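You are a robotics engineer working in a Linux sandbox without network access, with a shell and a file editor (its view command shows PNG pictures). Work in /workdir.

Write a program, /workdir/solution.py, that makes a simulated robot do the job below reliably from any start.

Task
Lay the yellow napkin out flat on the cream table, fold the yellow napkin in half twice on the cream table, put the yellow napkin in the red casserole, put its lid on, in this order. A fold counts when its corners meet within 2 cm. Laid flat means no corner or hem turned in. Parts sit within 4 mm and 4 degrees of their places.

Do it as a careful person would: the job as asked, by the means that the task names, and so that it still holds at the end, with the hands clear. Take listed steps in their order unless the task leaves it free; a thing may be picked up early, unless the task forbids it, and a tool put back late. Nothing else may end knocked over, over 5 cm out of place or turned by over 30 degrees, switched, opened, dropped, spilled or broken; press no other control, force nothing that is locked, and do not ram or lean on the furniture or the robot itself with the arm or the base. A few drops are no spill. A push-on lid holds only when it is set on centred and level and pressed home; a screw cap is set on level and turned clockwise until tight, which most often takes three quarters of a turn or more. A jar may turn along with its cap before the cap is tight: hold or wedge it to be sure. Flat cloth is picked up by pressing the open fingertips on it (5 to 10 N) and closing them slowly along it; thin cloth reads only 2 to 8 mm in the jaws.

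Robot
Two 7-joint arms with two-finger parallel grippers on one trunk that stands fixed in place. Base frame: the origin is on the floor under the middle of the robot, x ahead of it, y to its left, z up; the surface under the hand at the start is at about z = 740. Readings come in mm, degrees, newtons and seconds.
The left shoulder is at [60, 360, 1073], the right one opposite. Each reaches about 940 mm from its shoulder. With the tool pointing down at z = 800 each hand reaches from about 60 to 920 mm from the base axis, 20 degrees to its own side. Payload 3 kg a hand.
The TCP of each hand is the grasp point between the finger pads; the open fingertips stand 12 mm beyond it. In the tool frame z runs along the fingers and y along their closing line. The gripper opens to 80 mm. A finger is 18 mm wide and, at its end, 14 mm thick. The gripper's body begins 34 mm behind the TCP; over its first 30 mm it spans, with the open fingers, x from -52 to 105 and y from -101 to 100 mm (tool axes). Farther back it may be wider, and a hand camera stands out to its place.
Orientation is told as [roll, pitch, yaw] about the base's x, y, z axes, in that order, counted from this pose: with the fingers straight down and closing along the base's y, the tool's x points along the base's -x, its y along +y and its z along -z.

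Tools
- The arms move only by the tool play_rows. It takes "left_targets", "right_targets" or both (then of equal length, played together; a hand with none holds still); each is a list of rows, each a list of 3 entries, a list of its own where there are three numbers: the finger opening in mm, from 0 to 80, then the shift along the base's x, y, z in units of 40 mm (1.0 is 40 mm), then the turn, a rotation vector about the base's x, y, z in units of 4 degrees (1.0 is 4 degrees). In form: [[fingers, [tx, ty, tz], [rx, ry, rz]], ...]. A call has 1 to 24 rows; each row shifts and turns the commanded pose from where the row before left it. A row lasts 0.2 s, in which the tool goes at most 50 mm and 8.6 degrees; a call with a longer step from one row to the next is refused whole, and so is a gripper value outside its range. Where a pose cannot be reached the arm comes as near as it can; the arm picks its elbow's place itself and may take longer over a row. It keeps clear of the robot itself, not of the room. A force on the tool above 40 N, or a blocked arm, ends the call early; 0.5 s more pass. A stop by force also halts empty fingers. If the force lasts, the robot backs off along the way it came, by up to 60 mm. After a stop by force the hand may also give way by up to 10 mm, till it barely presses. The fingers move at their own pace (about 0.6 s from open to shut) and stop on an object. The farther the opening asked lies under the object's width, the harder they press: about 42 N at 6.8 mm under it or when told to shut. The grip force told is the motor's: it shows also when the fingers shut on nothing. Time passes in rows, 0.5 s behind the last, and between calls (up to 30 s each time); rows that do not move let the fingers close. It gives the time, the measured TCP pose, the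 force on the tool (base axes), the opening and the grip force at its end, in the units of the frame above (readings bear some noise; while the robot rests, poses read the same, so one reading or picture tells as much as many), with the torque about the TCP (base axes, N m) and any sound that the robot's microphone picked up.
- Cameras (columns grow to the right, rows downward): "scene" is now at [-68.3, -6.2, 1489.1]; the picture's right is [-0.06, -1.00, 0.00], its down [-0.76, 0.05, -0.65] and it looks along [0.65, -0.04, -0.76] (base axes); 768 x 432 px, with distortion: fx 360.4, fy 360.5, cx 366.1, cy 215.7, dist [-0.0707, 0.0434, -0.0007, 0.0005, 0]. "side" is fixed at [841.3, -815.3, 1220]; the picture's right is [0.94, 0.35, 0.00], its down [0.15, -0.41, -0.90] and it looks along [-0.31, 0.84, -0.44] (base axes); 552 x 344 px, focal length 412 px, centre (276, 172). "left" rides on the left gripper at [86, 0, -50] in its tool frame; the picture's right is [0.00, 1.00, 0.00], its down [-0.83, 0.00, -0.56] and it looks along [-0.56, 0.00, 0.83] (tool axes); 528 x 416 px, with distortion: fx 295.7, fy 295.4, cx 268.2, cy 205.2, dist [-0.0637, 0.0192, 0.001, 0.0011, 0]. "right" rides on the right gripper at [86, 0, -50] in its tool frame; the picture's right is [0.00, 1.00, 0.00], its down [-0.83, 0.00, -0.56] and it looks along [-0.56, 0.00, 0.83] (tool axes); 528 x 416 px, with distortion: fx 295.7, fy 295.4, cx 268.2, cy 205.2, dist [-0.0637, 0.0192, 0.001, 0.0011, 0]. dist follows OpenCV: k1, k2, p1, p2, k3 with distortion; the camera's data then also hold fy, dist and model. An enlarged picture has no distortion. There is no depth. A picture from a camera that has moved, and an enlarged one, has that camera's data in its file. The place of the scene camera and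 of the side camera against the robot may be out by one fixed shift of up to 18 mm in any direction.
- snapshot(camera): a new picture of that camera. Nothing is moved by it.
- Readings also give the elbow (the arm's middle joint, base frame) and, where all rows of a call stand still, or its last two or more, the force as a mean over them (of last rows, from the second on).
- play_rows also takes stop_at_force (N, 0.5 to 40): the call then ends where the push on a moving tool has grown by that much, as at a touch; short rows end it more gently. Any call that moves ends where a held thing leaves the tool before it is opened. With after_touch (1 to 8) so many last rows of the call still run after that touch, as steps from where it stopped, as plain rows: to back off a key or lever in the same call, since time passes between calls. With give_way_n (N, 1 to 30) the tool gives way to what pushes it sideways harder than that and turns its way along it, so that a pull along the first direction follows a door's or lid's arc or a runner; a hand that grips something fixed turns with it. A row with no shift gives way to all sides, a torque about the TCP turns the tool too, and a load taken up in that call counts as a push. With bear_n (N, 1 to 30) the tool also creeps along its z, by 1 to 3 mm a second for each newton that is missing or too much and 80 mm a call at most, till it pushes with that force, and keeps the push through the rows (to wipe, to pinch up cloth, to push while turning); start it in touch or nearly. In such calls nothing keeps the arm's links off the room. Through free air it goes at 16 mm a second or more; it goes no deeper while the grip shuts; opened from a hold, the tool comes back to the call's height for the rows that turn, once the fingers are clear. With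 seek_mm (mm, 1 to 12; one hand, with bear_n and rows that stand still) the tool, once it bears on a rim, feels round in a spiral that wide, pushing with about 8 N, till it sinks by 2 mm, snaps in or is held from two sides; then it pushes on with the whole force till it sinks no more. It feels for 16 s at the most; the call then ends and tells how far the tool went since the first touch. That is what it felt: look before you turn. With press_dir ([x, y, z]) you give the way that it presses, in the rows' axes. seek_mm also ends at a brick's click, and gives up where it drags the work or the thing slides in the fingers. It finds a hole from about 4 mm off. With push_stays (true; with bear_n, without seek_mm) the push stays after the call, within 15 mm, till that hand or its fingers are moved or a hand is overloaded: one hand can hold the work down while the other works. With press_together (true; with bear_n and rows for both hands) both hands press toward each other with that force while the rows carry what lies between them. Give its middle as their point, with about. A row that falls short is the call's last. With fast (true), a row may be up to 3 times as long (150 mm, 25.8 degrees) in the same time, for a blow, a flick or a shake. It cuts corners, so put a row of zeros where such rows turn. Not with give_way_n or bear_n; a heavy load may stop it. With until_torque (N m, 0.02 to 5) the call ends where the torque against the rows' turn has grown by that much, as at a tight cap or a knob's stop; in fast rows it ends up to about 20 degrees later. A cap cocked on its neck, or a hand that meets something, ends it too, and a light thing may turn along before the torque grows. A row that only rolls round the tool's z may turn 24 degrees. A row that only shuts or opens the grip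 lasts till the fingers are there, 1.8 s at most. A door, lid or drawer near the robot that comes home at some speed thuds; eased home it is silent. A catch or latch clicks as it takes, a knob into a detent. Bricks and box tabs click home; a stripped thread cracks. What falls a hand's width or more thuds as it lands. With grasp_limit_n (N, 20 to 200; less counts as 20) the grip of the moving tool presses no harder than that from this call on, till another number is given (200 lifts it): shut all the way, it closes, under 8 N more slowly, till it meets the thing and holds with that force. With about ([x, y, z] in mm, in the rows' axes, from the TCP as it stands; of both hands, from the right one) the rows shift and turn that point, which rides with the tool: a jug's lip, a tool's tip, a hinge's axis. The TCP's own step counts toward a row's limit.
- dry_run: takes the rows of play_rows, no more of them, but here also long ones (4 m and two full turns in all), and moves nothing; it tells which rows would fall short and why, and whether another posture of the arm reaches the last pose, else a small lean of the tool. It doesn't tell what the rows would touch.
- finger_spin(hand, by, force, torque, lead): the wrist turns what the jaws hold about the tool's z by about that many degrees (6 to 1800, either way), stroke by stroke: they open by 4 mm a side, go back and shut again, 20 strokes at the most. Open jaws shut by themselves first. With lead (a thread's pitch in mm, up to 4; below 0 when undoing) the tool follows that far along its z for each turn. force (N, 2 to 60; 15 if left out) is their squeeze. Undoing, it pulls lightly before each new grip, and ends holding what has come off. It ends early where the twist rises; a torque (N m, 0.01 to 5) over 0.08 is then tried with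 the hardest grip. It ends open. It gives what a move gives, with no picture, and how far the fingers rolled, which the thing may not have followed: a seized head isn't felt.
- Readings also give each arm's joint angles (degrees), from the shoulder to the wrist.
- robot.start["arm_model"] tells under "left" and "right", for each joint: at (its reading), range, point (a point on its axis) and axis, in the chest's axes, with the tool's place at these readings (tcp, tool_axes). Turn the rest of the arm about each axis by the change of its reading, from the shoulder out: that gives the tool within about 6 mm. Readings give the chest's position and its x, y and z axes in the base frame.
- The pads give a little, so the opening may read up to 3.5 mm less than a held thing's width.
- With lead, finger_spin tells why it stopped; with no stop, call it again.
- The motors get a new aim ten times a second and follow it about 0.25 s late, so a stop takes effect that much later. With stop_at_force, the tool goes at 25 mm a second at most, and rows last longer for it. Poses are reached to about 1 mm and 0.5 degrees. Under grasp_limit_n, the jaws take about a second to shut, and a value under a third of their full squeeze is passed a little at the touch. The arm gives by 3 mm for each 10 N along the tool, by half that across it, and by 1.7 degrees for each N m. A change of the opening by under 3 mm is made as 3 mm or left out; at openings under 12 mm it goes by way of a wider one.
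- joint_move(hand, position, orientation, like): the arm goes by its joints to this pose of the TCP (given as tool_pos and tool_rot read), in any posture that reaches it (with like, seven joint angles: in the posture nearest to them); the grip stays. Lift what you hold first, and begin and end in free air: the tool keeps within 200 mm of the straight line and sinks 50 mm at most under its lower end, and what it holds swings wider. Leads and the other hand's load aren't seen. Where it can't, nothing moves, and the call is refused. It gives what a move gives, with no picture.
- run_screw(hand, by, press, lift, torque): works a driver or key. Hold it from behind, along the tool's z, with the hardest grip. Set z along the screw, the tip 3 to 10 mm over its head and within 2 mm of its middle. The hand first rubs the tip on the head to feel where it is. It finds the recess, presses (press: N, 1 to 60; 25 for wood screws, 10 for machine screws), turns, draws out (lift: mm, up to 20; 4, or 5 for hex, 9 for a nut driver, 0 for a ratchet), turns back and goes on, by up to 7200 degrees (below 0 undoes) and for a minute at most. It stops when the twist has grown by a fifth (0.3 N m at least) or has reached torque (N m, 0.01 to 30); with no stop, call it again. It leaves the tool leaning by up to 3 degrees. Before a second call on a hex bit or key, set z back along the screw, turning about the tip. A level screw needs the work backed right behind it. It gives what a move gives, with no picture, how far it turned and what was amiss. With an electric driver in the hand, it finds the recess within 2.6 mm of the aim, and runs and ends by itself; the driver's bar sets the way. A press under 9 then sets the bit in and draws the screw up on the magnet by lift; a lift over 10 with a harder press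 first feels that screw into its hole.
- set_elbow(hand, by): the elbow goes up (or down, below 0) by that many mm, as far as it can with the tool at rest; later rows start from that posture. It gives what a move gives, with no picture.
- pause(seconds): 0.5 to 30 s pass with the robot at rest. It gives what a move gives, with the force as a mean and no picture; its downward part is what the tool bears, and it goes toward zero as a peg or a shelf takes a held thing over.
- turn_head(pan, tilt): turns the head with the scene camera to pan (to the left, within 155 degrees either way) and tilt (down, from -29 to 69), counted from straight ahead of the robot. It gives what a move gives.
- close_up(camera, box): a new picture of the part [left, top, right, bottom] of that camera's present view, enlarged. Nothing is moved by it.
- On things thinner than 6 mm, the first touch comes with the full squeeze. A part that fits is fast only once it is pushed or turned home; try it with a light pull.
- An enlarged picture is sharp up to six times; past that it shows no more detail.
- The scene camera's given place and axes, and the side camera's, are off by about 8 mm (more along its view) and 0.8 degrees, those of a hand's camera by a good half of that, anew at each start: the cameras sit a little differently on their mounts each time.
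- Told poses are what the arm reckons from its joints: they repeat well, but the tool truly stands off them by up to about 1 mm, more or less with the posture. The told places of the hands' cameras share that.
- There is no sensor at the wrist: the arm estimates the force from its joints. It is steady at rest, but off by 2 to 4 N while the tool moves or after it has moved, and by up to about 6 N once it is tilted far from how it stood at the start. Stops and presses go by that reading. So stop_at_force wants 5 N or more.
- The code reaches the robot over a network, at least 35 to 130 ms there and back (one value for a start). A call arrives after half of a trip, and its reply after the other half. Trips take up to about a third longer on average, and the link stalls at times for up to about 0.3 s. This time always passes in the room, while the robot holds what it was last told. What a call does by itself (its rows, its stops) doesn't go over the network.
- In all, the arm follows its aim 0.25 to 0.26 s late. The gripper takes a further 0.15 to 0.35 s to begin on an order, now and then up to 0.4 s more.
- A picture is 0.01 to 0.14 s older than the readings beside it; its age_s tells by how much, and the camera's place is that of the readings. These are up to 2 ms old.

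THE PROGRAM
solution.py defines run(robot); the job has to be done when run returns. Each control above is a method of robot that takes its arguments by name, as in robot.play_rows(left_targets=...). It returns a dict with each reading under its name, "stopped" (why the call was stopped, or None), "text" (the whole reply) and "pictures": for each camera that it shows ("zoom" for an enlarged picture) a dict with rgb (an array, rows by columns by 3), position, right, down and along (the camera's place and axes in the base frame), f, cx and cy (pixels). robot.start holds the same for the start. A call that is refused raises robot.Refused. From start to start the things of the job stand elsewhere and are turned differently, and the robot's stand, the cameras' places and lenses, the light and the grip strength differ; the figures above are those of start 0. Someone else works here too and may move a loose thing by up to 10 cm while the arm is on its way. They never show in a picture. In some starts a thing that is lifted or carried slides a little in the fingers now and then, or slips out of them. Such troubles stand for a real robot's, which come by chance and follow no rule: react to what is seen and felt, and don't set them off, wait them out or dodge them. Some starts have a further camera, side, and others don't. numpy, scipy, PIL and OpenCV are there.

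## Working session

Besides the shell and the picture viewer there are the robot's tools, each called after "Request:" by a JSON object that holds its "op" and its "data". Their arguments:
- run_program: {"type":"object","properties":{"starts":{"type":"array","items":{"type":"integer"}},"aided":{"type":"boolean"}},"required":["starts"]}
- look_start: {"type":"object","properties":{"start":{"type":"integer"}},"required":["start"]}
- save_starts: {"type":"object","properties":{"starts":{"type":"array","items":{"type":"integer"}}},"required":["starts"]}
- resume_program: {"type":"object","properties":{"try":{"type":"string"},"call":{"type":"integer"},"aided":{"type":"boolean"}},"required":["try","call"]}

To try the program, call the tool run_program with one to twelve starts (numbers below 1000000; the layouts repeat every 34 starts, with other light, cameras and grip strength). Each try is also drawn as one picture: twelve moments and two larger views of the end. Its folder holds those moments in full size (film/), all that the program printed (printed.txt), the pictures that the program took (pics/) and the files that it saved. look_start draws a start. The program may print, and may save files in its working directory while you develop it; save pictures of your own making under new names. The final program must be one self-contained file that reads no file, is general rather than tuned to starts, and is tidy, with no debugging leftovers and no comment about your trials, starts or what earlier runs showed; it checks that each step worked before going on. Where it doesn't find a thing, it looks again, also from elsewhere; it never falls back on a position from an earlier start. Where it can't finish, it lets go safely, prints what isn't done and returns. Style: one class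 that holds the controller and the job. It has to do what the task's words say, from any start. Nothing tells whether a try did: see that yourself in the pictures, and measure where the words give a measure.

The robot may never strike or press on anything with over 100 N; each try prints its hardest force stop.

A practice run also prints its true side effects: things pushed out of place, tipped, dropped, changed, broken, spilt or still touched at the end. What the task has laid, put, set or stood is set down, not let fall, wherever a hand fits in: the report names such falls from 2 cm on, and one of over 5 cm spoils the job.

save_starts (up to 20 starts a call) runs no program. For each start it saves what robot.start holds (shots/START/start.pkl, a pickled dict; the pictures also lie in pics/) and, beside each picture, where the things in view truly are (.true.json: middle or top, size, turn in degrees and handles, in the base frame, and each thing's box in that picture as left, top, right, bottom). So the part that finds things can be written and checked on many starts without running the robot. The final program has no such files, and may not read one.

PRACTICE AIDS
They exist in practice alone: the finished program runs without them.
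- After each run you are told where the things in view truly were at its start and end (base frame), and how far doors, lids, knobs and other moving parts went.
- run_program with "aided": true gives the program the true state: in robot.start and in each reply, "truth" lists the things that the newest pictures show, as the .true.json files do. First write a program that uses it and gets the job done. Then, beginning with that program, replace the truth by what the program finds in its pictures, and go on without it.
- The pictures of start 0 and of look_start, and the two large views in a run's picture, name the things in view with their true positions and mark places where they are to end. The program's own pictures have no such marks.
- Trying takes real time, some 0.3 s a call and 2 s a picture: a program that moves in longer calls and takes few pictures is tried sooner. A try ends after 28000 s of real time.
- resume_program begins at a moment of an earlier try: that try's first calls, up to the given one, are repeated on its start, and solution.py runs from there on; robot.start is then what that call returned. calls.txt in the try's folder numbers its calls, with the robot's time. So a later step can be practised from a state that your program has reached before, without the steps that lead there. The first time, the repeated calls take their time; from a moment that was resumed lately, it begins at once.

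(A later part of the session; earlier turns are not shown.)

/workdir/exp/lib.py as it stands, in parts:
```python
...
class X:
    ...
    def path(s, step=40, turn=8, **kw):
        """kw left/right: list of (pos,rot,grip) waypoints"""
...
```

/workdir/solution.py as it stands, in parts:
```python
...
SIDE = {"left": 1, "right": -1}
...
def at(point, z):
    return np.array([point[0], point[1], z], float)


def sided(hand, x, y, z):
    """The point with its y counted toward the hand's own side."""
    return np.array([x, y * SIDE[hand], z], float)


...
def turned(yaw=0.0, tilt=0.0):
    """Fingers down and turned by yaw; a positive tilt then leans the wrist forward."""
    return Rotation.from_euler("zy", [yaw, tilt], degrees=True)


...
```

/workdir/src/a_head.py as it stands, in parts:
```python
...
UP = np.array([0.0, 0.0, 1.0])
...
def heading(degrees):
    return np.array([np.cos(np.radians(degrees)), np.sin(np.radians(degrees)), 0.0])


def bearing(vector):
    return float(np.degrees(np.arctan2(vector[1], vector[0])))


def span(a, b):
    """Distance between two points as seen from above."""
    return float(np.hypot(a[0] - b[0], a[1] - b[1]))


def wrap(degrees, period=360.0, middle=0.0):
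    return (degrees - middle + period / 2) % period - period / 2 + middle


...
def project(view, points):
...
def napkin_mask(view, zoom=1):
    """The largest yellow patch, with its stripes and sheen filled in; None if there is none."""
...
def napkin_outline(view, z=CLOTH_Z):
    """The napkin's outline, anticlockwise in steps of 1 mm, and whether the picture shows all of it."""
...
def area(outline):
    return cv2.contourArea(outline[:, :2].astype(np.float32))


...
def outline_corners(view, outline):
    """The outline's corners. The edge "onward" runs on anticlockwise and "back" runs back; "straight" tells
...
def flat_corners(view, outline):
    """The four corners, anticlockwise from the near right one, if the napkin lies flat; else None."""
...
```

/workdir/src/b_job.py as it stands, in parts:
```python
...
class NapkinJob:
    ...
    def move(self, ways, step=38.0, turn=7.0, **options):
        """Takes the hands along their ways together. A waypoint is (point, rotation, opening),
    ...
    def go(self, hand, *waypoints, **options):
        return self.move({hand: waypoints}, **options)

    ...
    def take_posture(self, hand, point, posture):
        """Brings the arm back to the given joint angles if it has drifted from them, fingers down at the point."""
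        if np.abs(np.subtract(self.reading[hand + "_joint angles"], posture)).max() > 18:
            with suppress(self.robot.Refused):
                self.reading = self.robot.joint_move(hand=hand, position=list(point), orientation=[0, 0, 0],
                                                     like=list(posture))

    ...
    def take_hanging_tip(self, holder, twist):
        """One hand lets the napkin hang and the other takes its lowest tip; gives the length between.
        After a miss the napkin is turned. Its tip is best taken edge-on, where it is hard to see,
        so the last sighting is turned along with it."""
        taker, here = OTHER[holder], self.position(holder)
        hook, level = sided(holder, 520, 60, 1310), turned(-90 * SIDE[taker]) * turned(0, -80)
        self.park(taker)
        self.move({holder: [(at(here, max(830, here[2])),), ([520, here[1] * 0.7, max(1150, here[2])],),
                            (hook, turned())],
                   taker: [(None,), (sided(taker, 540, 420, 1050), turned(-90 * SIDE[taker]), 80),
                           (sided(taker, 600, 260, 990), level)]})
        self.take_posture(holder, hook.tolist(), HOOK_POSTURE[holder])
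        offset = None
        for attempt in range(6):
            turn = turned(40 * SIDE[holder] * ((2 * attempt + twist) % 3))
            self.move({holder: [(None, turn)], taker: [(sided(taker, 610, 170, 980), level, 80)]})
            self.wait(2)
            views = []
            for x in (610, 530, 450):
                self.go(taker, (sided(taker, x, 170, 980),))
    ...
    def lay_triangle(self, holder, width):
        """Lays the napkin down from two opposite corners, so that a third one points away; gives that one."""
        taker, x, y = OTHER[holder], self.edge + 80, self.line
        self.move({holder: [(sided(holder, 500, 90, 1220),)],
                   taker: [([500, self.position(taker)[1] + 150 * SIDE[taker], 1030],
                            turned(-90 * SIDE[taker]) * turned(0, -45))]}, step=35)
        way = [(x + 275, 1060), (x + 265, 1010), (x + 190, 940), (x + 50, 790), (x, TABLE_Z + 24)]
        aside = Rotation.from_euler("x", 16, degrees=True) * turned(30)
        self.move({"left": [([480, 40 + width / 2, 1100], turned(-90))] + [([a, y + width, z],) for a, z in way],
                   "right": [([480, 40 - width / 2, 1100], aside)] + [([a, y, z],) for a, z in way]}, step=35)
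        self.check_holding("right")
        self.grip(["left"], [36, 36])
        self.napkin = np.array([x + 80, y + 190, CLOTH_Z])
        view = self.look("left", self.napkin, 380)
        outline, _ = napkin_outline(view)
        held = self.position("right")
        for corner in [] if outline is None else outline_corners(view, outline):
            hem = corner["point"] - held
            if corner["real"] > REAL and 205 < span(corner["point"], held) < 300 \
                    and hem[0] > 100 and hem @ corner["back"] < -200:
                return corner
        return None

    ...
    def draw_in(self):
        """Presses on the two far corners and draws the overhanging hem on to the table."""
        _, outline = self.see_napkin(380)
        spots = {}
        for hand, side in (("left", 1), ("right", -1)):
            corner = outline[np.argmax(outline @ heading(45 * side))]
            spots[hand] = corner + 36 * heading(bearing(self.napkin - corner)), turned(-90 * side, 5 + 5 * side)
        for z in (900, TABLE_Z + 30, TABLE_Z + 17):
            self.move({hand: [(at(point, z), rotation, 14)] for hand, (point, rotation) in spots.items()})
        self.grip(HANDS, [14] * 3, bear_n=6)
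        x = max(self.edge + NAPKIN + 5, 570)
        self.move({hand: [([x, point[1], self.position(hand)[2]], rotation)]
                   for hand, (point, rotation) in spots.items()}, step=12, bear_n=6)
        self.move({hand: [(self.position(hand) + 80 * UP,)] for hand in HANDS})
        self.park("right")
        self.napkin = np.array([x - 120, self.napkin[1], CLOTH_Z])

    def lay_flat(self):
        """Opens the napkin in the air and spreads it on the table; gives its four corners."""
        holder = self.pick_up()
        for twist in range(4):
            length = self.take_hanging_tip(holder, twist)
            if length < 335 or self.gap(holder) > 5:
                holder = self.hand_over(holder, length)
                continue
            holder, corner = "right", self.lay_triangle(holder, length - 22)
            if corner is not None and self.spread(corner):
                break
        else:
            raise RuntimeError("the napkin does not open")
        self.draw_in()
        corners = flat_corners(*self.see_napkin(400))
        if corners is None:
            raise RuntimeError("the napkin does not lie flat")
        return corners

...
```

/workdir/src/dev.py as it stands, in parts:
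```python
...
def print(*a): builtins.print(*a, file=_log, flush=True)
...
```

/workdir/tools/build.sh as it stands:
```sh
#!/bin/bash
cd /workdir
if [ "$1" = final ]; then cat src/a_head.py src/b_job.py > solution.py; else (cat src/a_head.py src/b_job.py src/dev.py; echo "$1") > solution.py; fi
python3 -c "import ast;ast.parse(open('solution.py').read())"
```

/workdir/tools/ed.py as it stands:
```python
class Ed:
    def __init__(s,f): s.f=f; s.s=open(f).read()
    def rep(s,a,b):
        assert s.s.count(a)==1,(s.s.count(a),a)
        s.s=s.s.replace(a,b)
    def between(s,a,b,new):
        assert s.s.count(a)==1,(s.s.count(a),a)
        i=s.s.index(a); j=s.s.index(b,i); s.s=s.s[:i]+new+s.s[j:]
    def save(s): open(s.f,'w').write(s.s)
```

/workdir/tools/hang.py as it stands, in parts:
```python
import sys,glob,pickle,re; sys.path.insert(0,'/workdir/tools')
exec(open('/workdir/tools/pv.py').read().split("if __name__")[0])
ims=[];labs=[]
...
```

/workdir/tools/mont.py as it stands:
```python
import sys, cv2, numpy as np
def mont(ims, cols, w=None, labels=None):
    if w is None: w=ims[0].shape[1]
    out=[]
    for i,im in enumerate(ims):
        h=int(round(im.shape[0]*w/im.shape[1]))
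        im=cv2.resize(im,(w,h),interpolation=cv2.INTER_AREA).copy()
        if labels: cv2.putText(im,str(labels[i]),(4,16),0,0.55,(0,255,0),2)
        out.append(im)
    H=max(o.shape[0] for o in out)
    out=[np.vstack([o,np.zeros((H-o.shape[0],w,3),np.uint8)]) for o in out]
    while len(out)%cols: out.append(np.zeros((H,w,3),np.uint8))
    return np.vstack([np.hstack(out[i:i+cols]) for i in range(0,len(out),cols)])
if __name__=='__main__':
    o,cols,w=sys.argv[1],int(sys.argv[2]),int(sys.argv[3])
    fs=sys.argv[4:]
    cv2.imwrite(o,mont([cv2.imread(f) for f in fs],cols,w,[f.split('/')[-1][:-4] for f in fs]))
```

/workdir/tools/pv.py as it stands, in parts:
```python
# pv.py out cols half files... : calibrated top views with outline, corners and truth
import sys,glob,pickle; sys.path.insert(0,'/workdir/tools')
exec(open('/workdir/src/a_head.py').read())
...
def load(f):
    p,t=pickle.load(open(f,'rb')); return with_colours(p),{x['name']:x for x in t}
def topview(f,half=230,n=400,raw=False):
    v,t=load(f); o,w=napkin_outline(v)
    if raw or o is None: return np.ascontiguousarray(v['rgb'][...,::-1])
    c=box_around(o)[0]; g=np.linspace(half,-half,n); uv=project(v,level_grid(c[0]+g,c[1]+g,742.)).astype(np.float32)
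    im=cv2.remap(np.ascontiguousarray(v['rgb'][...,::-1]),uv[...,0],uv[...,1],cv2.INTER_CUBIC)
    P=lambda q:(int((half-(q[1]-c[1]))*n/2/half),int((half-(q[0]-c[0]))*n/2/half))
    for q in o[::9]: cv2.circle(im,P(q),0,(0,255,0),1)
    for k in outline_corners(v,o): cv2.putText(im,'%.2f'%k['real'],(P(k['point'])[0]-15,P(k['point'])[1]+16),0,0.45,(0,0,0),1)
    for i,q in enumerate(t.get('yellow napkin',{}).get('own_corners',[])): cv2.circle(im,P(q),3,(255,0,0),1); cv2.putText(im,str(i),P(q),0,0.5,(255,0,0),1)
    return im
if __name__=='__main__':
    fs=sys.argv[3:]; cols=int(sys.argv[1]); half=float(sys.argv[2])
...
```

View /workdir/view/m0.png

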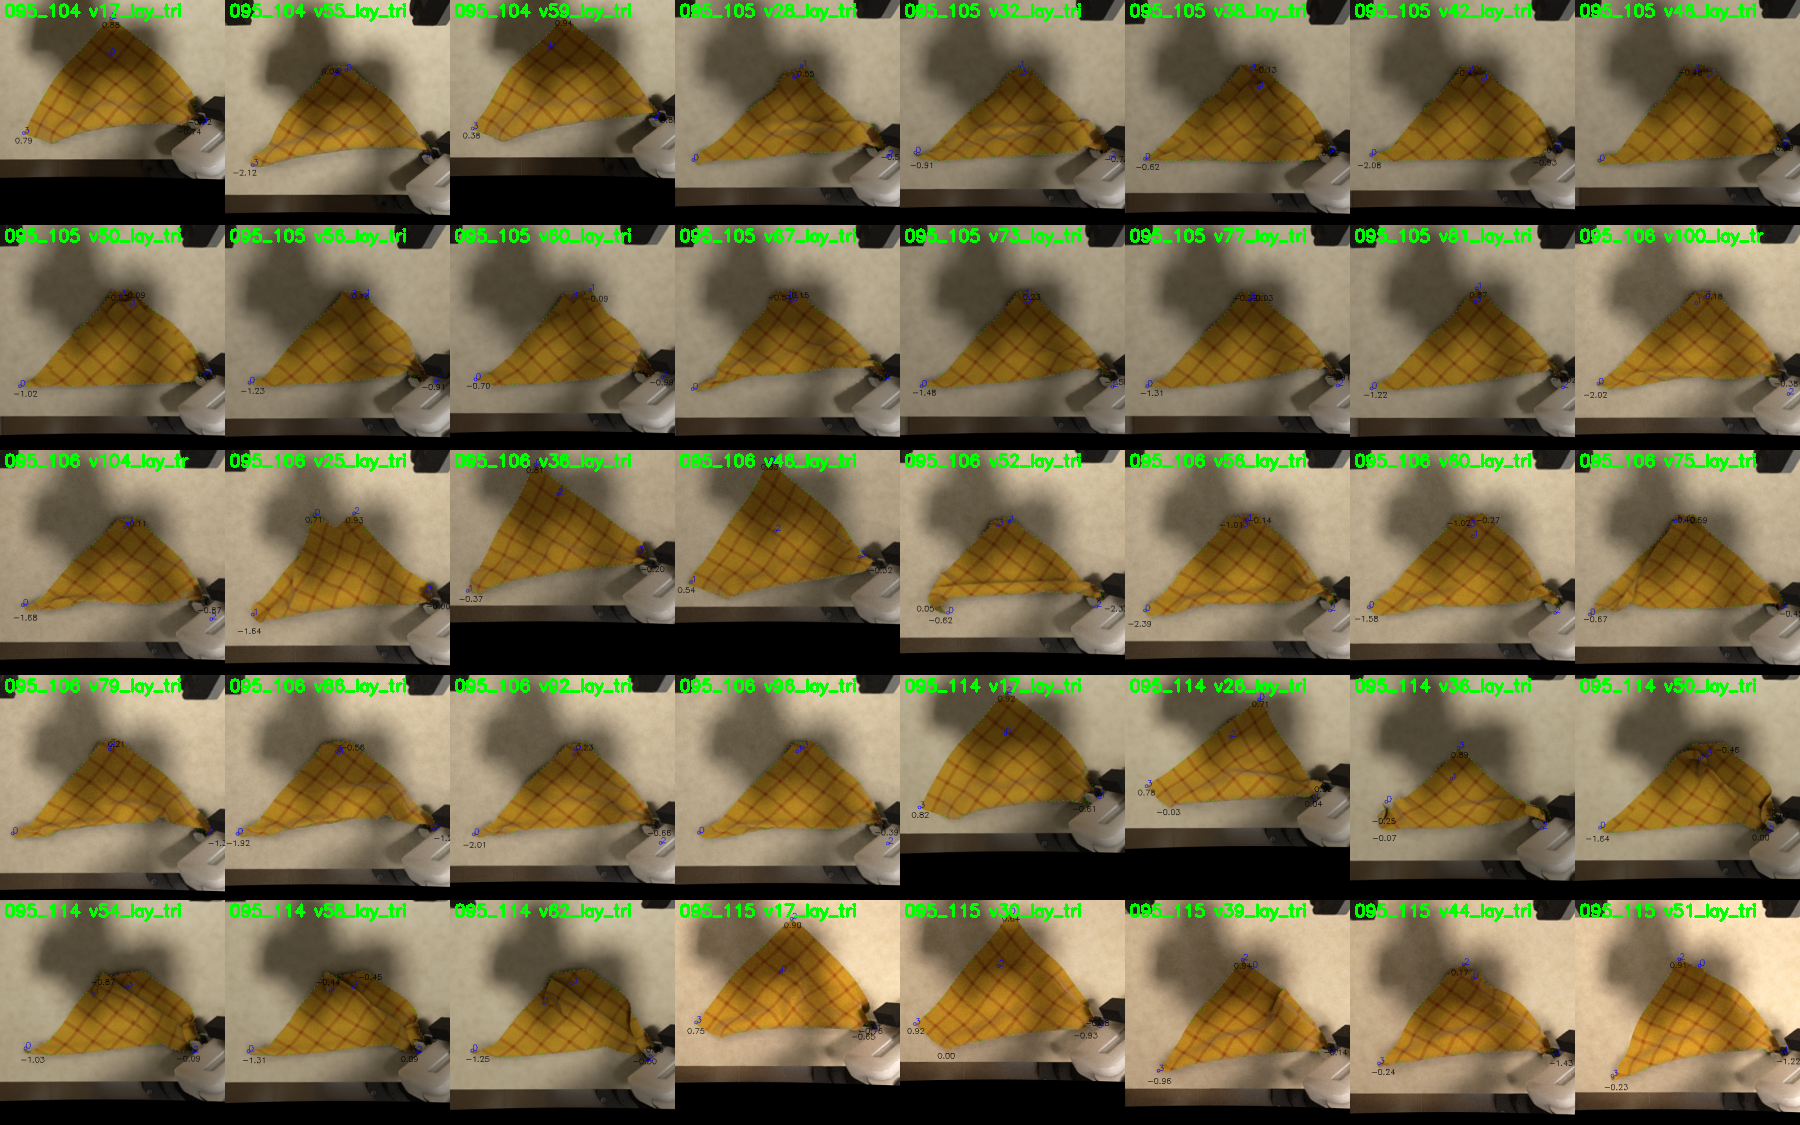

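```bash
cd /workdir; python3 tools/pv.py 5 200 runs/095_start{105,114,115,118}/v*lay_flat*.pkl; cat > /tmp/t.py <<'E'
import sys; sys.path.insert(0,'/workdir/tools')
exec(open('/workdir/tools/pv.py').read().split("if __name__")[0])
for f in sys.argv[1:]:
    v,t=load(f); o,w=napkin_outline(v); c=outline_corners(v,o); p=np.array([k['point'] for k in c])
    print(f[5:30],flat_corners(v,o) is not None,[round(k['real'],2) for k in c],round(area(o)/290**2,3),np.linalg.norm(p-np.roll(p,1,0),axis=1), len(p)==4 and round(span(p[0],p[2])-span(p[1],p[3])))
E
python3 /tmp/t.py runs/09[45]*/v*lay_flat*.pkl; python3 - <<'E'
import pickle,glob
last=None
for f in sorted(glob.glob('/workdir/runs/095_start114/v*.pkl'),key=lambda f:int(f.split('/v')[1].split('_')[0])):
    t={x['name']:x for x in pickle.load(open(f,'rb'))[1]}; k=(t['hot box']['top'],t['red casserole lid']['centre'])
    if k!=last: print(f[-34:],k); last=k
E
grep -n "" runs/095_start114/log.txt | sed -n '/FAIL lay_flat 216/,+14p' | cut -c1-200
```

```text
094_start101/v20_lay_flat True [0.94, 0.92, 0.94, 0.96] 1.023 [303.1 294.3 291.  300.4] 2
094_start102/v20_lay_flat True [0.94, 0.81, 0.94, 0.94] 1.025 [299.6 299.2 289.4 299.2] 3
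094_start103/v23_lay_flat True [0.91, 0.91, 0.92, 0.92] 1.027 [296.1 302.  292.3 300.6] 7
094_start104/v20_lay_flat True [0.94, 0.84, 0.9, 0.95] 1.025 [300.5 296.6 289.7 300.2] 0
094_start105/v20_lay_flat True [0.95, 0.92, 0.95, 0.95] 1.021 [302.5 295.4 289.8 300.4] 2
094_start106/v20_lay_flat True [0.94, 0.93, 0.94, 0.94] 1.024 [297.4 296.4 290.8 302. ] 4
094_start108/v20_lay_flat True [0.95, 0.93, 0.93, 0.95] 1.023 [299.5 296.7 291.3 298. ] 10
094_start109/v20_lay_flat True [0.95, 0.9, 0.92, 0.94] 1.016 [297.5 292.6 287.9 298.6] -1
094_start110/v20_lay_flat True [0.93, 0.72, 0.93, 0.94] 1.032 [298.8 299.4 293.4 301.7] 2
094_start111/v37_lay_flat True [0.93, 0.68, 0.93, 0.94] 1.028 [296.2 296.9 302.3 299.6] -7
094_start112/v21_lay_flat True [0.94, 0.74, 0.94, 0.95] 1.033 [301.9 297.7 290.5 301.3] -3
095_start101/v20_lay_flat True [0.95, 0.88, 0.94, 0.95] 1.026 [300.4 295.5 290.5 298.6] -2
095_start101/v45_lay_flat True [0.93, 0.79, 0.93, 0.95] 1.031 [297.6 296.5 299.4 296.6] -8
095_start102/v20_lay_flat True [0.95, 0.88, 0.93, 0.95] 1.026 [296.6 296.7 290.2 298.6] 0
095_start102/v29_lay_flat True [0.89, 0.94, 0.92, 0.83] 1.031 [297.4 299.9 291.7 301.5] -6
095_start103/v20_lay_flat True [0.93, 0.68, 0.9, 0.95] 1.033 [299.7 297.9 291.7 300.3] -1
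095_start103/v34_lay_flat True [0.76, 0.72, 0.91, 0.94] 1.033 [300.3 301.8 295.9 300.7] -2
095_start104/v20_lay_flat True [0.94, 0.86, 0.91, 0.93] 1.028 [298.3 297.  289.2 298.5] 3
095_start104/v62_lay_flat True [0.93, 0.66, 0.88, 0.95] 1.032 [294.1 297.5 298.4 299.2] 3
095_start105/v84_lay_flat False [0.95, 0.04, -0.65, 0.63, 0.94] 1.023 [294.9 275.1  35.  271.2 300.1] False
095_start113/v20_lay_flat True [0.95, 0.86, 0.9, 0.96] 1.02 [300.  294.4 288.1 300.1] -2
095_start113/v48_lay_flat True [0.82, 0.88, 0.88, 0.89] 1.028 [300.1 300.2 297.7 296.9] 12
095_start114/v20_lay_flat True [0.94, 0.83, 0.93, 0.94] 1.032 [296.9 297.5 292.3 298. ] 0
095_start114/v29_lay_flat False [-0.36, 0.93, 0.93, 0.82] 0.936 [250.  277.6 294.2 299.8] -42
095_start114/v30_lay_flat False [0.93, 0.92, 0.86, 0.07] 0.931 [290.2 293.7 298.8 240.3] 37
095_start114/v39_lay_flat False [0.89, 0.2, 0.07, 0.69, 0.95] 1.004 [293.9 277.8  24.6 273.  296.6] False
095_start115/v20_lay_flat True [0.92, 0.89, 0.92, 0.94] 1.029 [301.1 294.6 288.5 299.5] 3
095_start115/v33_lay_flat False [0.9, 0.96, -0.33, -0.93, 0.76] 1.026 [297.4 302.6 248.8  56.  263.9] False
095_start115/v54_lay_flat True [0.93, 0.93, 0.89, 0.94] 1.039 [298.7 297.5 293.2 301.5] 1
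095_start116/v20_lay_flat True [0.93, 0.86, 0.92, 0.94] 1.024 [296.4 296.2 287.8 301.9] -2
095_start116/v41_lay_flat True [0.92, 0.93, 0.94, 0.92] 1.037 [293.3 300.7 296.9 298.1] -2
095_start117/v29_lay_flat True [0.93, 0.59, 0.58, 0.94] 1.029 [296.2 297.7 300.2 298.2] 14
095_start118/v40_lay_flat True [0.91, 0.87, 0.93, 0.94] 1.019 [299.9 303.  286.8 299.8] 9
/095_start114/v01_search_scene.pkl ([415.0, 30.0, 748.0], [721.0, 108.0, 763.0])
095_start114/v29_lay_flat_left.pkl ([538.0, 21.0, 748.0], [792.0, 99.0, 763.0])
55:FAIL lay_flat 216 439 RuntimeError('the napkin does not lie flat')
56:let_go 222 446  
57:  pic 41 call 226 pick_up open 1.0 top 749 pair 288 all 424 oc [[591, 586, 741], [592, 314, 741], [323, 258, 741], [300, 545, 743]]
58:pinch 234 473 [] gaps 80.1 2.1 L [ 430.4  590.1 1060. ] R [340.  292.5 762.9]
59:pick_up 234 473 right 
60:SHORT 235 hed as far as the arm can: row 15 (row 15: the arm would meet the other arm; short by 21.0 mm and 0.0 degrees) [ 55. -19. -59. 132. -19.  59. -83.] [ 37.  37.  25.  59. -14.  87.  45.]
61:FAIL take_hanging_tip 235 477 RuntimeError('a pose was out of reach')
62:lay_down 242 493  
63:let_go 243 498  
64:  pic 43 call 247 pick_up open 0.36 top 793 pair 207 all 310 oc [[615, 344, 741], [544, 238, 741], [319, 252, 741], [526, 265, 743]]
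65:pinch 255 519 [] gaps 80.1 2.1 L [ 429.9  590.3 1060. ] R [344.7 276.  762.8]
66:pick_up 255 519 right 
67:  pic 46 call 265 take_hanging_tip open 0.13 top 1315 pair 233 all 366 oc [[559, -100, 955], [520, -8, 1080], [498, -44, 1312], [563, -6, 1092]]
68:  pic 49 call 273 take_hanging_tip open 0.14 top 1314 pair 233 all 366 oc [[492, -103, 953], [571, -55, 1078], [531, -33, 1310], [583, -90, 1090]]
69:take_hanging_tip 275 547 355.2852247535758 gaps 1.8 2.1 L [ 492.  -107.   978.3] R [ 520.7  -59.7 1309.5] q [46, 19, -10, 125, 116, 64, -146] [25, 2, 9, 81, 0, 97, 114]
```

View /workdir/view/m0.png

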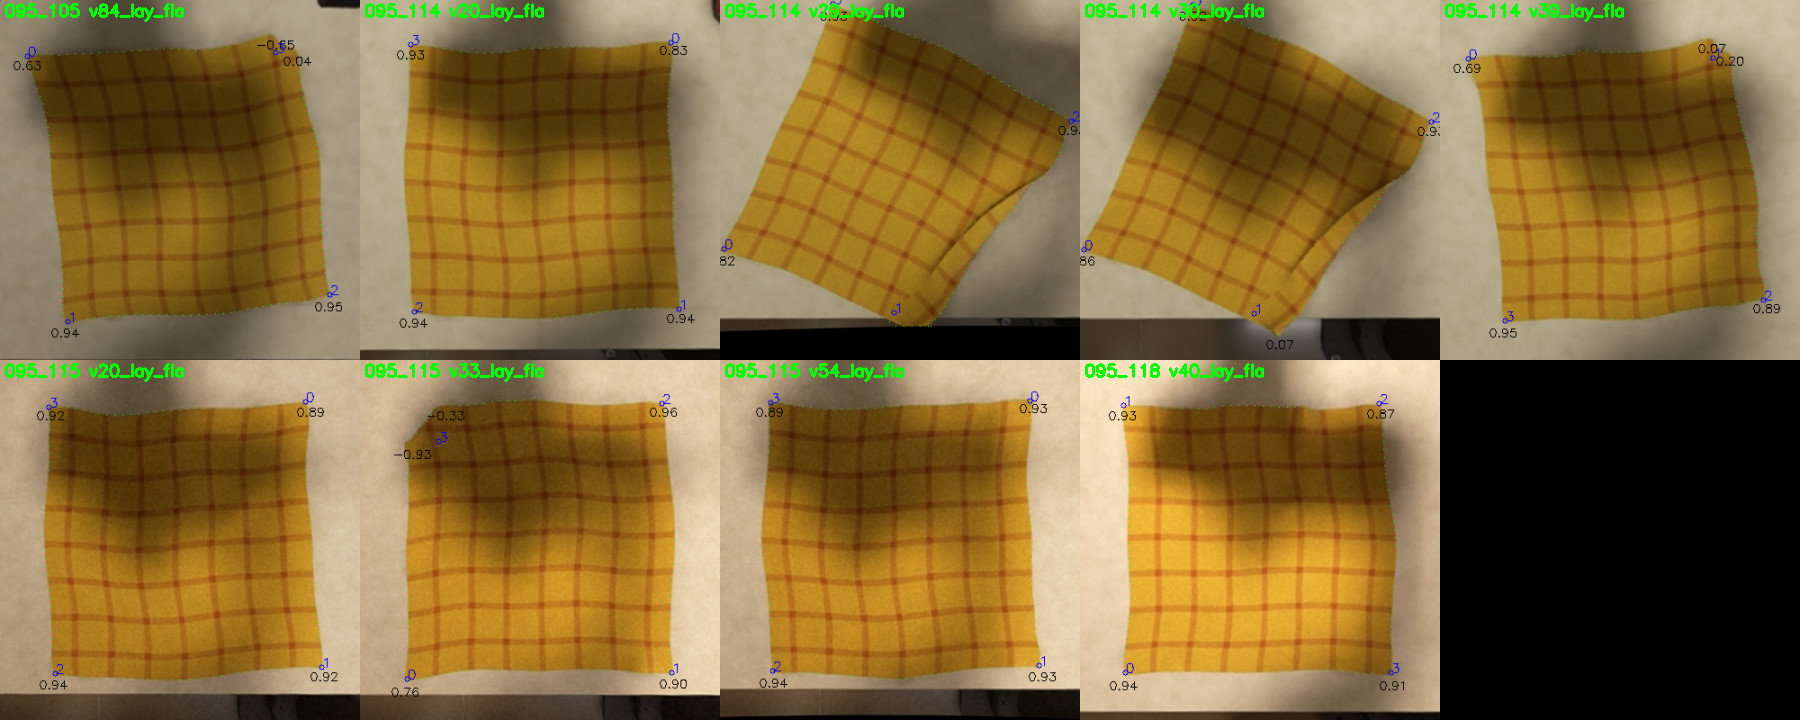

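```bash
cd /workdir; grep -n "" runs/095_start114/log.txt | sed -n '/restart/,+16p' | cut -c1-220; python3 tools/hang.py runs/095*/v*spread_scene.pkl | cut -c1-150; cp view/m0.png view/m1.png;  python3 tools/pv.py 5 260 runs/095_start114/v2[268]*.pkl runs/095_start114/v38*.pkl runs/095_start105/v83*.pkl runs/095_start115/v32*.pkl runs/095_start115/v19*.pkl
```

```text
23:VARIANT restart
24:  pic 22 call 96 pick_up open 1.0 top 744 pair 294 all 419 oc [[591, 260, 741], [295, 251, 741], [292, 545, 741], [589, 549, 741]]
25:pinch 104 202 [] gaps 79.5 2.1 L [ 429.8  589.7 1059.9] R [329.4 274.7 761.1]
26:pick_up 104 202 right 
27:  pic 25 call 114 take_hanging_tip open 0.18 top 1315 pair 210 all 335 oc [[488, -40, 1057], [498, -57, 1278], [501, -39, 1069], [575, -93, 954]]
28:take_hanging_tip 116 222 361.3354893491395 gaps 1.8 2.1 L [568.8 -79.4 973.4] R [ 519.8  -59.9 1309.8] q [41, 26, -14, 116, 110, 69, -141] [24, 2, 10, 81, 0, 97, 33]
29:  pic 26 call 122 lay_triangle open 0.48 top 781 pair 215 all 344 oc [[513, 395, 741], [308, 282, 742], [437, 454, 745], [336, 625, 741]]
30:lay_triangle 122 238  
31:pinch 128 256 [] gaps 2.1 2.1 L [475.3 407.8 763.6] R [334.5 274.8 764.5]
32:pull_taut 131 261 211.60236293576682 gaps 2.1 2.1 L [ 450.   490.4 1050.8] R [ 449.   278.8 1051.9]
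33:  pic 27 call 135 spread open 0.15 top 1046 pair 236 all 354 oc [[555, 510, 1025], [538, 255, 1008], [533, 230, 810], [547, 494, 790]]
34:spread 139 281 True  q [-4, 1, -23, 138, 16, 75, -132] [-12, -27, -6, 148, -3, 60, -15]
35:  pic 28 call 141 draw_in open 0.6 top 761 pair 244 all 373 oc [[245, 522, 631], [213, 328, 631], [386, 195, 741], [435, 487, 741]]
36:draw_in 148 306  
37:  pic 29 call 150 lay_flat open 0.93 top 762 pair 295 all 411 oc [[327, 604, 747], [256, 415, 742], [469, 218, 741], [599, 483, 741]]
38:  pic 30 call 152 lay_flat open 0.93 top 762 pair 295 all 411 oc [[327, 604, 747], [256, 415, 742], [469, 218, 741], [599, 483, 741]]
39:FAIL lay_flat 152 311 RuntimeError('the napkin does not lie flat')
095_start101 18 0.81 [272, 268, 262, 260, 266, 268, 264, 258, 256, 262, 268] True  1.0  [252, 33, 29, 253]
095_start101 43 0.85 [286, 288, 290, 280, 286, 282, 280, 278, 280, 286, 294] True  1.0  [273, -19, 29, 252]
095_start102 18 0.77 [242, 242, 240, 242, 244, 240, 244, 240, 238, 244, 244] True  1.0  [251, 32, 30, 254]
095_start102 27 0.73 [242, 240, 256, 262, 266, 250, 250, 258, 262, 258, 250] True  1.0  [29, 32, 254, 250]
095_start103 18 0.77 [58, 248, 248, 244, 250, 254, 252, 256, 252, 252, 258] True  1.0  [249, 33, 29, 256]
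095_start103 32 0.78 [266, 272, 266, 260, 260, 258, 258, 256, 252, 252, 252] True  1.0  [262, 21, 15, 251]
095_start104 18 0.79 [12, 240, 240, 238, 236, 236, 234, 238, 240, 234, 228] True  1.0  [251, 32, 29, 253]
095_start104 60 0.8 [0, 0, 268, 268, 256, 260, 256, 250, 248, 236, 236] True  1.0  [262, 2, 27, 253]
095_start105 82 0.68 [232, 236, 246, 254, 258, 258, 262, 258, 254, 244, 142] True  1.0  [254, 29, -4, 232]
095_start106 26 0.31 [0, 0, 0, 16, 56, 94, 136, 172, 210, 256, 286] False [] [34, 269, 16, 17]
095_start113 18 0.8 [0, 238, 242, 236, 238, 238, 236, 236, 234, 224, 230] True  1.0  [251, 33, 26, 252]
095_start113 41 0.37 [0, 0, 0, 0, 68, 98, 124, 150, 174, 192, 210] False  1.0  [-11, 30, 246, -1]
095_start113 46 0.73 [0, 0, 228, 232, 244, 256, 264, 270, 266, 256, 198] True  1.0  [-13, 252, 246, 18]
095_start114 18 0.78 [246, 246, 244, 246, 248, 250, 252, 246, 242, 252, 260] True  1.0  [250, 32, 29, 254]
095_start114 27 0.65 [272, 286, 290, 294, 294, 286, 286, 278, 52, 0, 0] True  0.93 [15, 32, 230, 250]
095_start114 37 0.67 [200, 206, 216, 226, 234, 238, 244, 248, 254, 260, 248] True  1.0  [254, 217, 4, 20]
095_start115 18 0.83 [250, 264, 264, 278, 282, 286, 280, 282, 282, 272, 278] True  1.0  [248, 31, 30, 255]
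095_start115 31 0.86 [268, 266, 280, 296, 296, 308, 312, 300, 296, 302, 296] True  1.0  [14, 27, 256, 252]
095_start115 40 0.38 [0, 0, 0, 78, 100, 126, 154, 186, 224, 258, 214] False  1.0  [31, 32, 38, 247]
095_start115 52 0.83 [122, 264, 260, 272, 280, 290, 292, 294, 290, 288, 286] True  1.0  [248, 29, 32, 252]
095_start116 18 0.74 [236, 238, 234, 234, 232, 234, 238, 238, 234, 234, 242] True  1.0  [250, 33, 15, 256]
095_start116 39 0.68 [14, 264, 266, 276, 278, 274, 284, 294, 282, 282, 38] True  1.0  [16, 20, 269, 252]
095_start117 27 0.79 [50, 240, 250, 274, 298, 304, 304, 300, 298, 292, 292] True  1.0  [250, 23, 18, 254]
095_start118 38 0.75 [204, 228, 242, 246, 252, 254, 254, 252, 252, 252, 252] True  0.98 [30, 253, 220, 3]
```

View /workdir/view/m0.png

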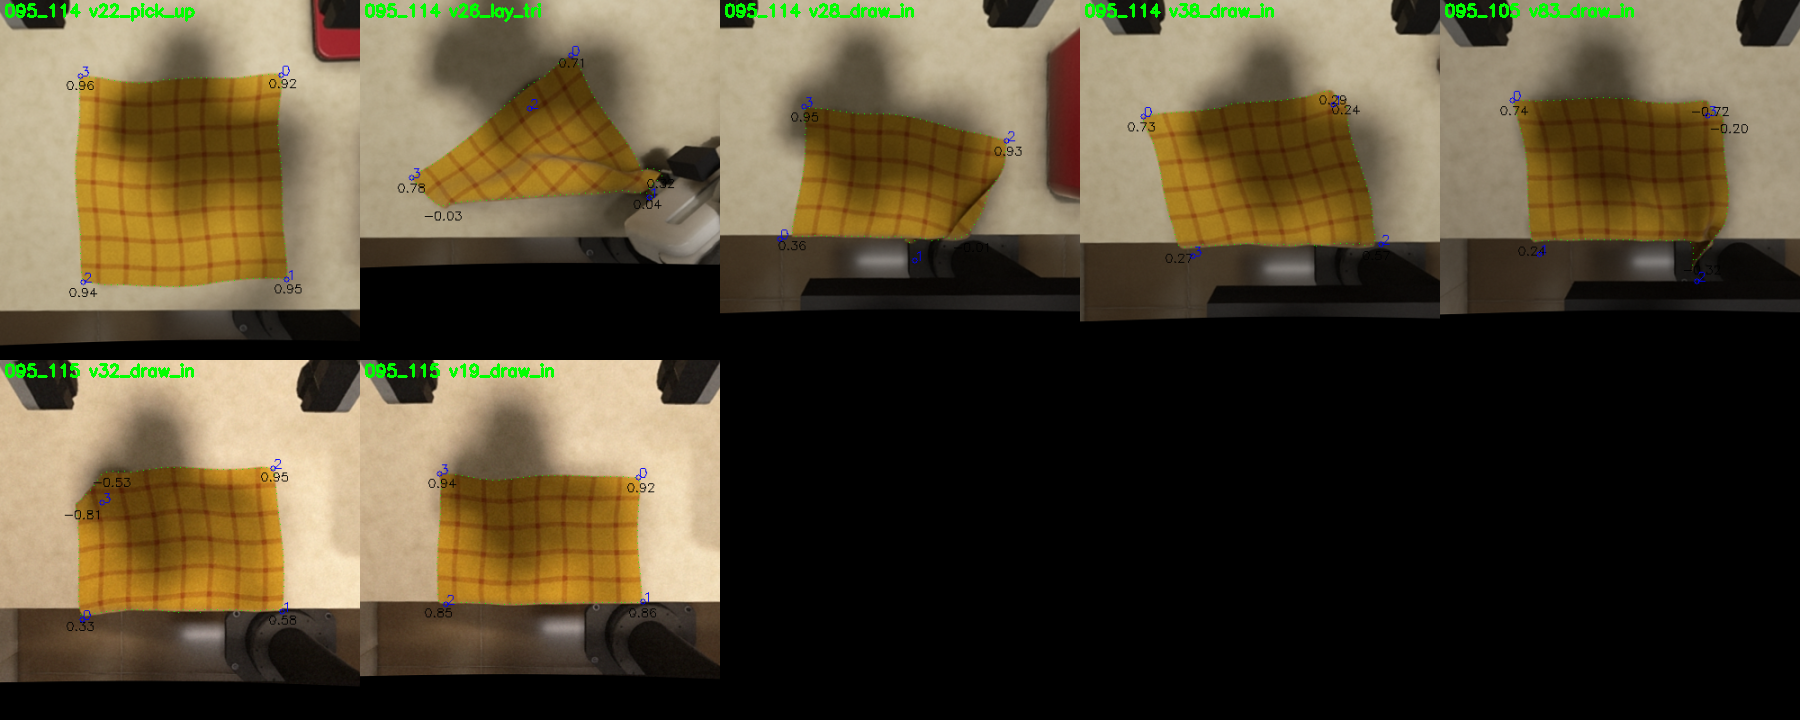

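```bash
cd /workdir; grep -B5 -A4 "^STOP 351" runs/095_start105/log.txt | cut -c1-220; sed -n '346,356p' runs/095_start105/calls.txt; grep -B3 -A6 "^STOP 305" runs/095_start106/log.txt | cut -c1-220; ls runs/095_start105/v6[89]* runs/095_start105/v7[01]*
```

```text
  pic 67 call 334 lay_triangle open 0.43 top 791 pair 271 all 397 oc [[309, 645, 741], [498, 451, 741], [330, 251, 785], [489, 441, 740]]
lay_triangle 334 634  
FAIL lay_flat 334 634 RuntimeError('the napkin does not open')
let_go 340 644  
  pic 69 call 344 pick_up open 0.49 top 765 pair 271 all 414 oc [[309, 645, 741], [498, 451, 741], [328, 232, 752], [489, 441, 740]]
STOP 351 660 stopped in row 3 (right hand): the force on the tool passed its limit at 40 N (the readings are from after the stop); the commanded pose is now the me
pinch 351 660 [] gaps 80.0 27.6 L [ 430.   589.9 1060. ] R [337.9 267.1 752.4]
pick_up 351 660 right 
  pic 72 call 361 take_hanging_tip open 0.1 top 1320 pair 241 all 390 oc [[535, -7, 932], [517, -63, 1076], [492, -61, 1316], [516, -45, 1073]]
take_hanging_tip 363 679 379.37895368680574 gaps 1.9 2.2 L [537.6 -19.4 954.7] R [ 519.8  -60.2 1309.5] q [39, 22, -16, 126, 108, 74, -146] [32, 1, 1, 82, 0, 97, 33]
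346 649.7 s joint_move
347 654.5 s play_rows
348 655.5 s play_rows
349 657.6 s play_rows
350 658.8 s play_rows
351 660.3 s play_rows
352 666.5 s play_rows
353 667.8 s play_rows
354 669.2 s play_rows
355 671.7 s pause
356 672.5 s play_rows
lay_triangle 288 534  
  pic 63 call 301 take_hanging_tip open 0.12 top 1323 pair 219 all 353 oc [[479, -19, 948], [559, -82, 1090], [494, -61, 1298], [557, -69, 1074]]
take_hanging_tip 303 560 363.42975482998986 gaps 1.5 1.9 L [477.8 -26.5 972. ] R [ 519.8  -60.1 1310.3] q [42, 13, -14, 136, 110, 70, -148] [52, 1, -19, 82, 0, 97, 33]
STOP 305 563 stopped in row 4 (left hand): the held thing left the tool; the commanded pose is now the measured one
FAIL lay_triangle 305 563 RuntimeError('stopped in row 4 (left hand): the held thing left the tool; the commanded pose is now the measured one')
lay_down 312 582  
let_go 314 590  
  pic 65 call 318 pick_up open 0.3 top 778 pair 237 all 254 oc [[551, 325, 741], [574, 280, 754], [320, 273, 741], [556, 252, 741]]
pinch 326 614 [] gaps 80.1 3.7 L [ 430.   589.3 1060.1] R [439.3 331.8 764.9]
pick_up 326 614 right 
runs/095_start105/v68_search_scene.pkl
runs/095_start105/v69_pick_up_left.pkl
runs/095_start105/v70_take_hanging_tip_left.pkl
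runs/095_start105/v71_take_hanging_tip_left.pkl
```

```bash
cd /workdir; cat > /tmp/t.py <<'E'
import sys; sys.path.insert(0,'/workdir/tools')
exec(open('/workdir/tools/pv.py').read().split("if __name__")[0])
import matplotlib
rows=[]
for d in sorted(glob.glob('runs/09[345]*')):
    fs=sorted(glob.glob(d+'/v*take_hanging_tip_left.pkl'),key=lambda f:int(f.split('/v')[1].split('_')[0]))
    for i in range(0,len(fs)-2,3):
        v,t=load(fs[i+1]); hook=np.array([520,-60,1310.])
        oc=np.array(t['yellow napkin']['own_corners'],float); low=oc[oc[:,2].argmin()]
        if np.linalg.norm(low-hook)<335: continue
        m=napkin_mask(v)
        if m is None: continue
        side=np.cross(UP,heading(bearing(low-v['eye']))); s=np.arange(-90,91.)
        p=project(v,low+30*UP+s[:,None]*side).round().astype(int); p[:,0]=p[:,0].clip(0,527); p[:,1]=p[:,1].clip(0,415)
        w=m[p[:,1],p[:,0]].sum()
        rows.append((abs(wrap(bearing(low-hook)-bearing(low-v['eye']),180)),span(low,hook),w,i==0,bearing(low-hook)))
r=np.array(rows); im=np.full((400,950,3),255,np.uint8)
for a,rad,w,f,b in r: cv2.circle(im,(int(a*10)+20,380-int(w*3)),int(2+rad/15),(0,0,255) if f else (255,0,0),1)
for a in range(0,91,15): cv2.putText(im,str(a),(a*10+15,395),0,0.4,(0,0,0))
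for w in range(0,121,20): cv2.putText(im,str(w),(0,380-w*3),0,0.4,(0,0,0))
cv2.imwrite('view/m0.png',im); print(len(r), r[r[:,3]==1][:,[4,1]].round().T)
E
sed -i '/matplotlib/d' /tmp/t.py; python3 /tmp/t.py
```

```text
92 [[-47. -88.  92. -70. -45. -21. -27. -43. -25. -24. -27. -41. -43. -20.  -1.  -8. -37. -41. -35. -34.  -6. -14. -20. -36. -16. -11.]
 [ 72.  55.  38.  33.  21.  25.  25.  21.  23.  30.  29.  21.  22.  29.  41.  30.  20.  23.  24.  22.  38.  29.  32.  62.  29.  26.]]
```

View /workdir/view/m0.png

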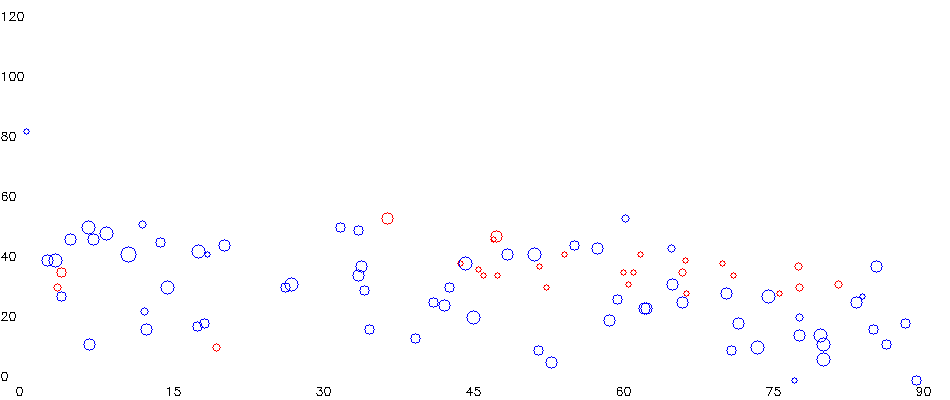

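```bash
cd /workdir; cat > /tmp/e.py <<'E'
import sys; sys.path.insert(0,'/workdir/tools')
from ed import Ed
e=Ed('/workdir/src/b_job.py')
e.between('        self.move({holder: [(at(here, max(830, here[2])),)','        self.take_posture(holder','''        self.go(holder, (at(here, max(830, here[2])),), ([520, here[1] * 0.7, max(1150, here[2])],))
        self.move({holder: [(hook, turned()), (None,)],
                   taker: [(sided(taker, 520, 480, 1050), turned(-45 * SIDE[taker]), 80),
                           (sided(taker, 600, 260, 990), level)]})
''')
e.rep('''            spots[hand] = corner + 36 * heading(bearing(self.napkin - corner)), turned(-90 * side, 5 + 5 * side)
''','''            point = corner + 36 * heading(bearing(self.napkin - corner))
            point[1] = max(point[1], self.pot[1] + 235)
            spots[hand] = point, turned(-90 * side, 5 + 5 * side)
''')
e.rep('205 < span(corner["point"], held) < 300','205 < span(corner["point"], held) < 320')
e.rep('for twist in range(4):','for twist in range(6):')
e.save()
E
python3 /tmp/e.py; tools/build.sh final; awk 'length>120{print FILENAME": "FNR": "length}' solution.py
```

```text
solution.py: 476: 124
solution.py: 509: 122
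solution.py: 744: 121
solution.py: 867: 124
solution.py: 981: 124
solution.py: 1018: 128
```

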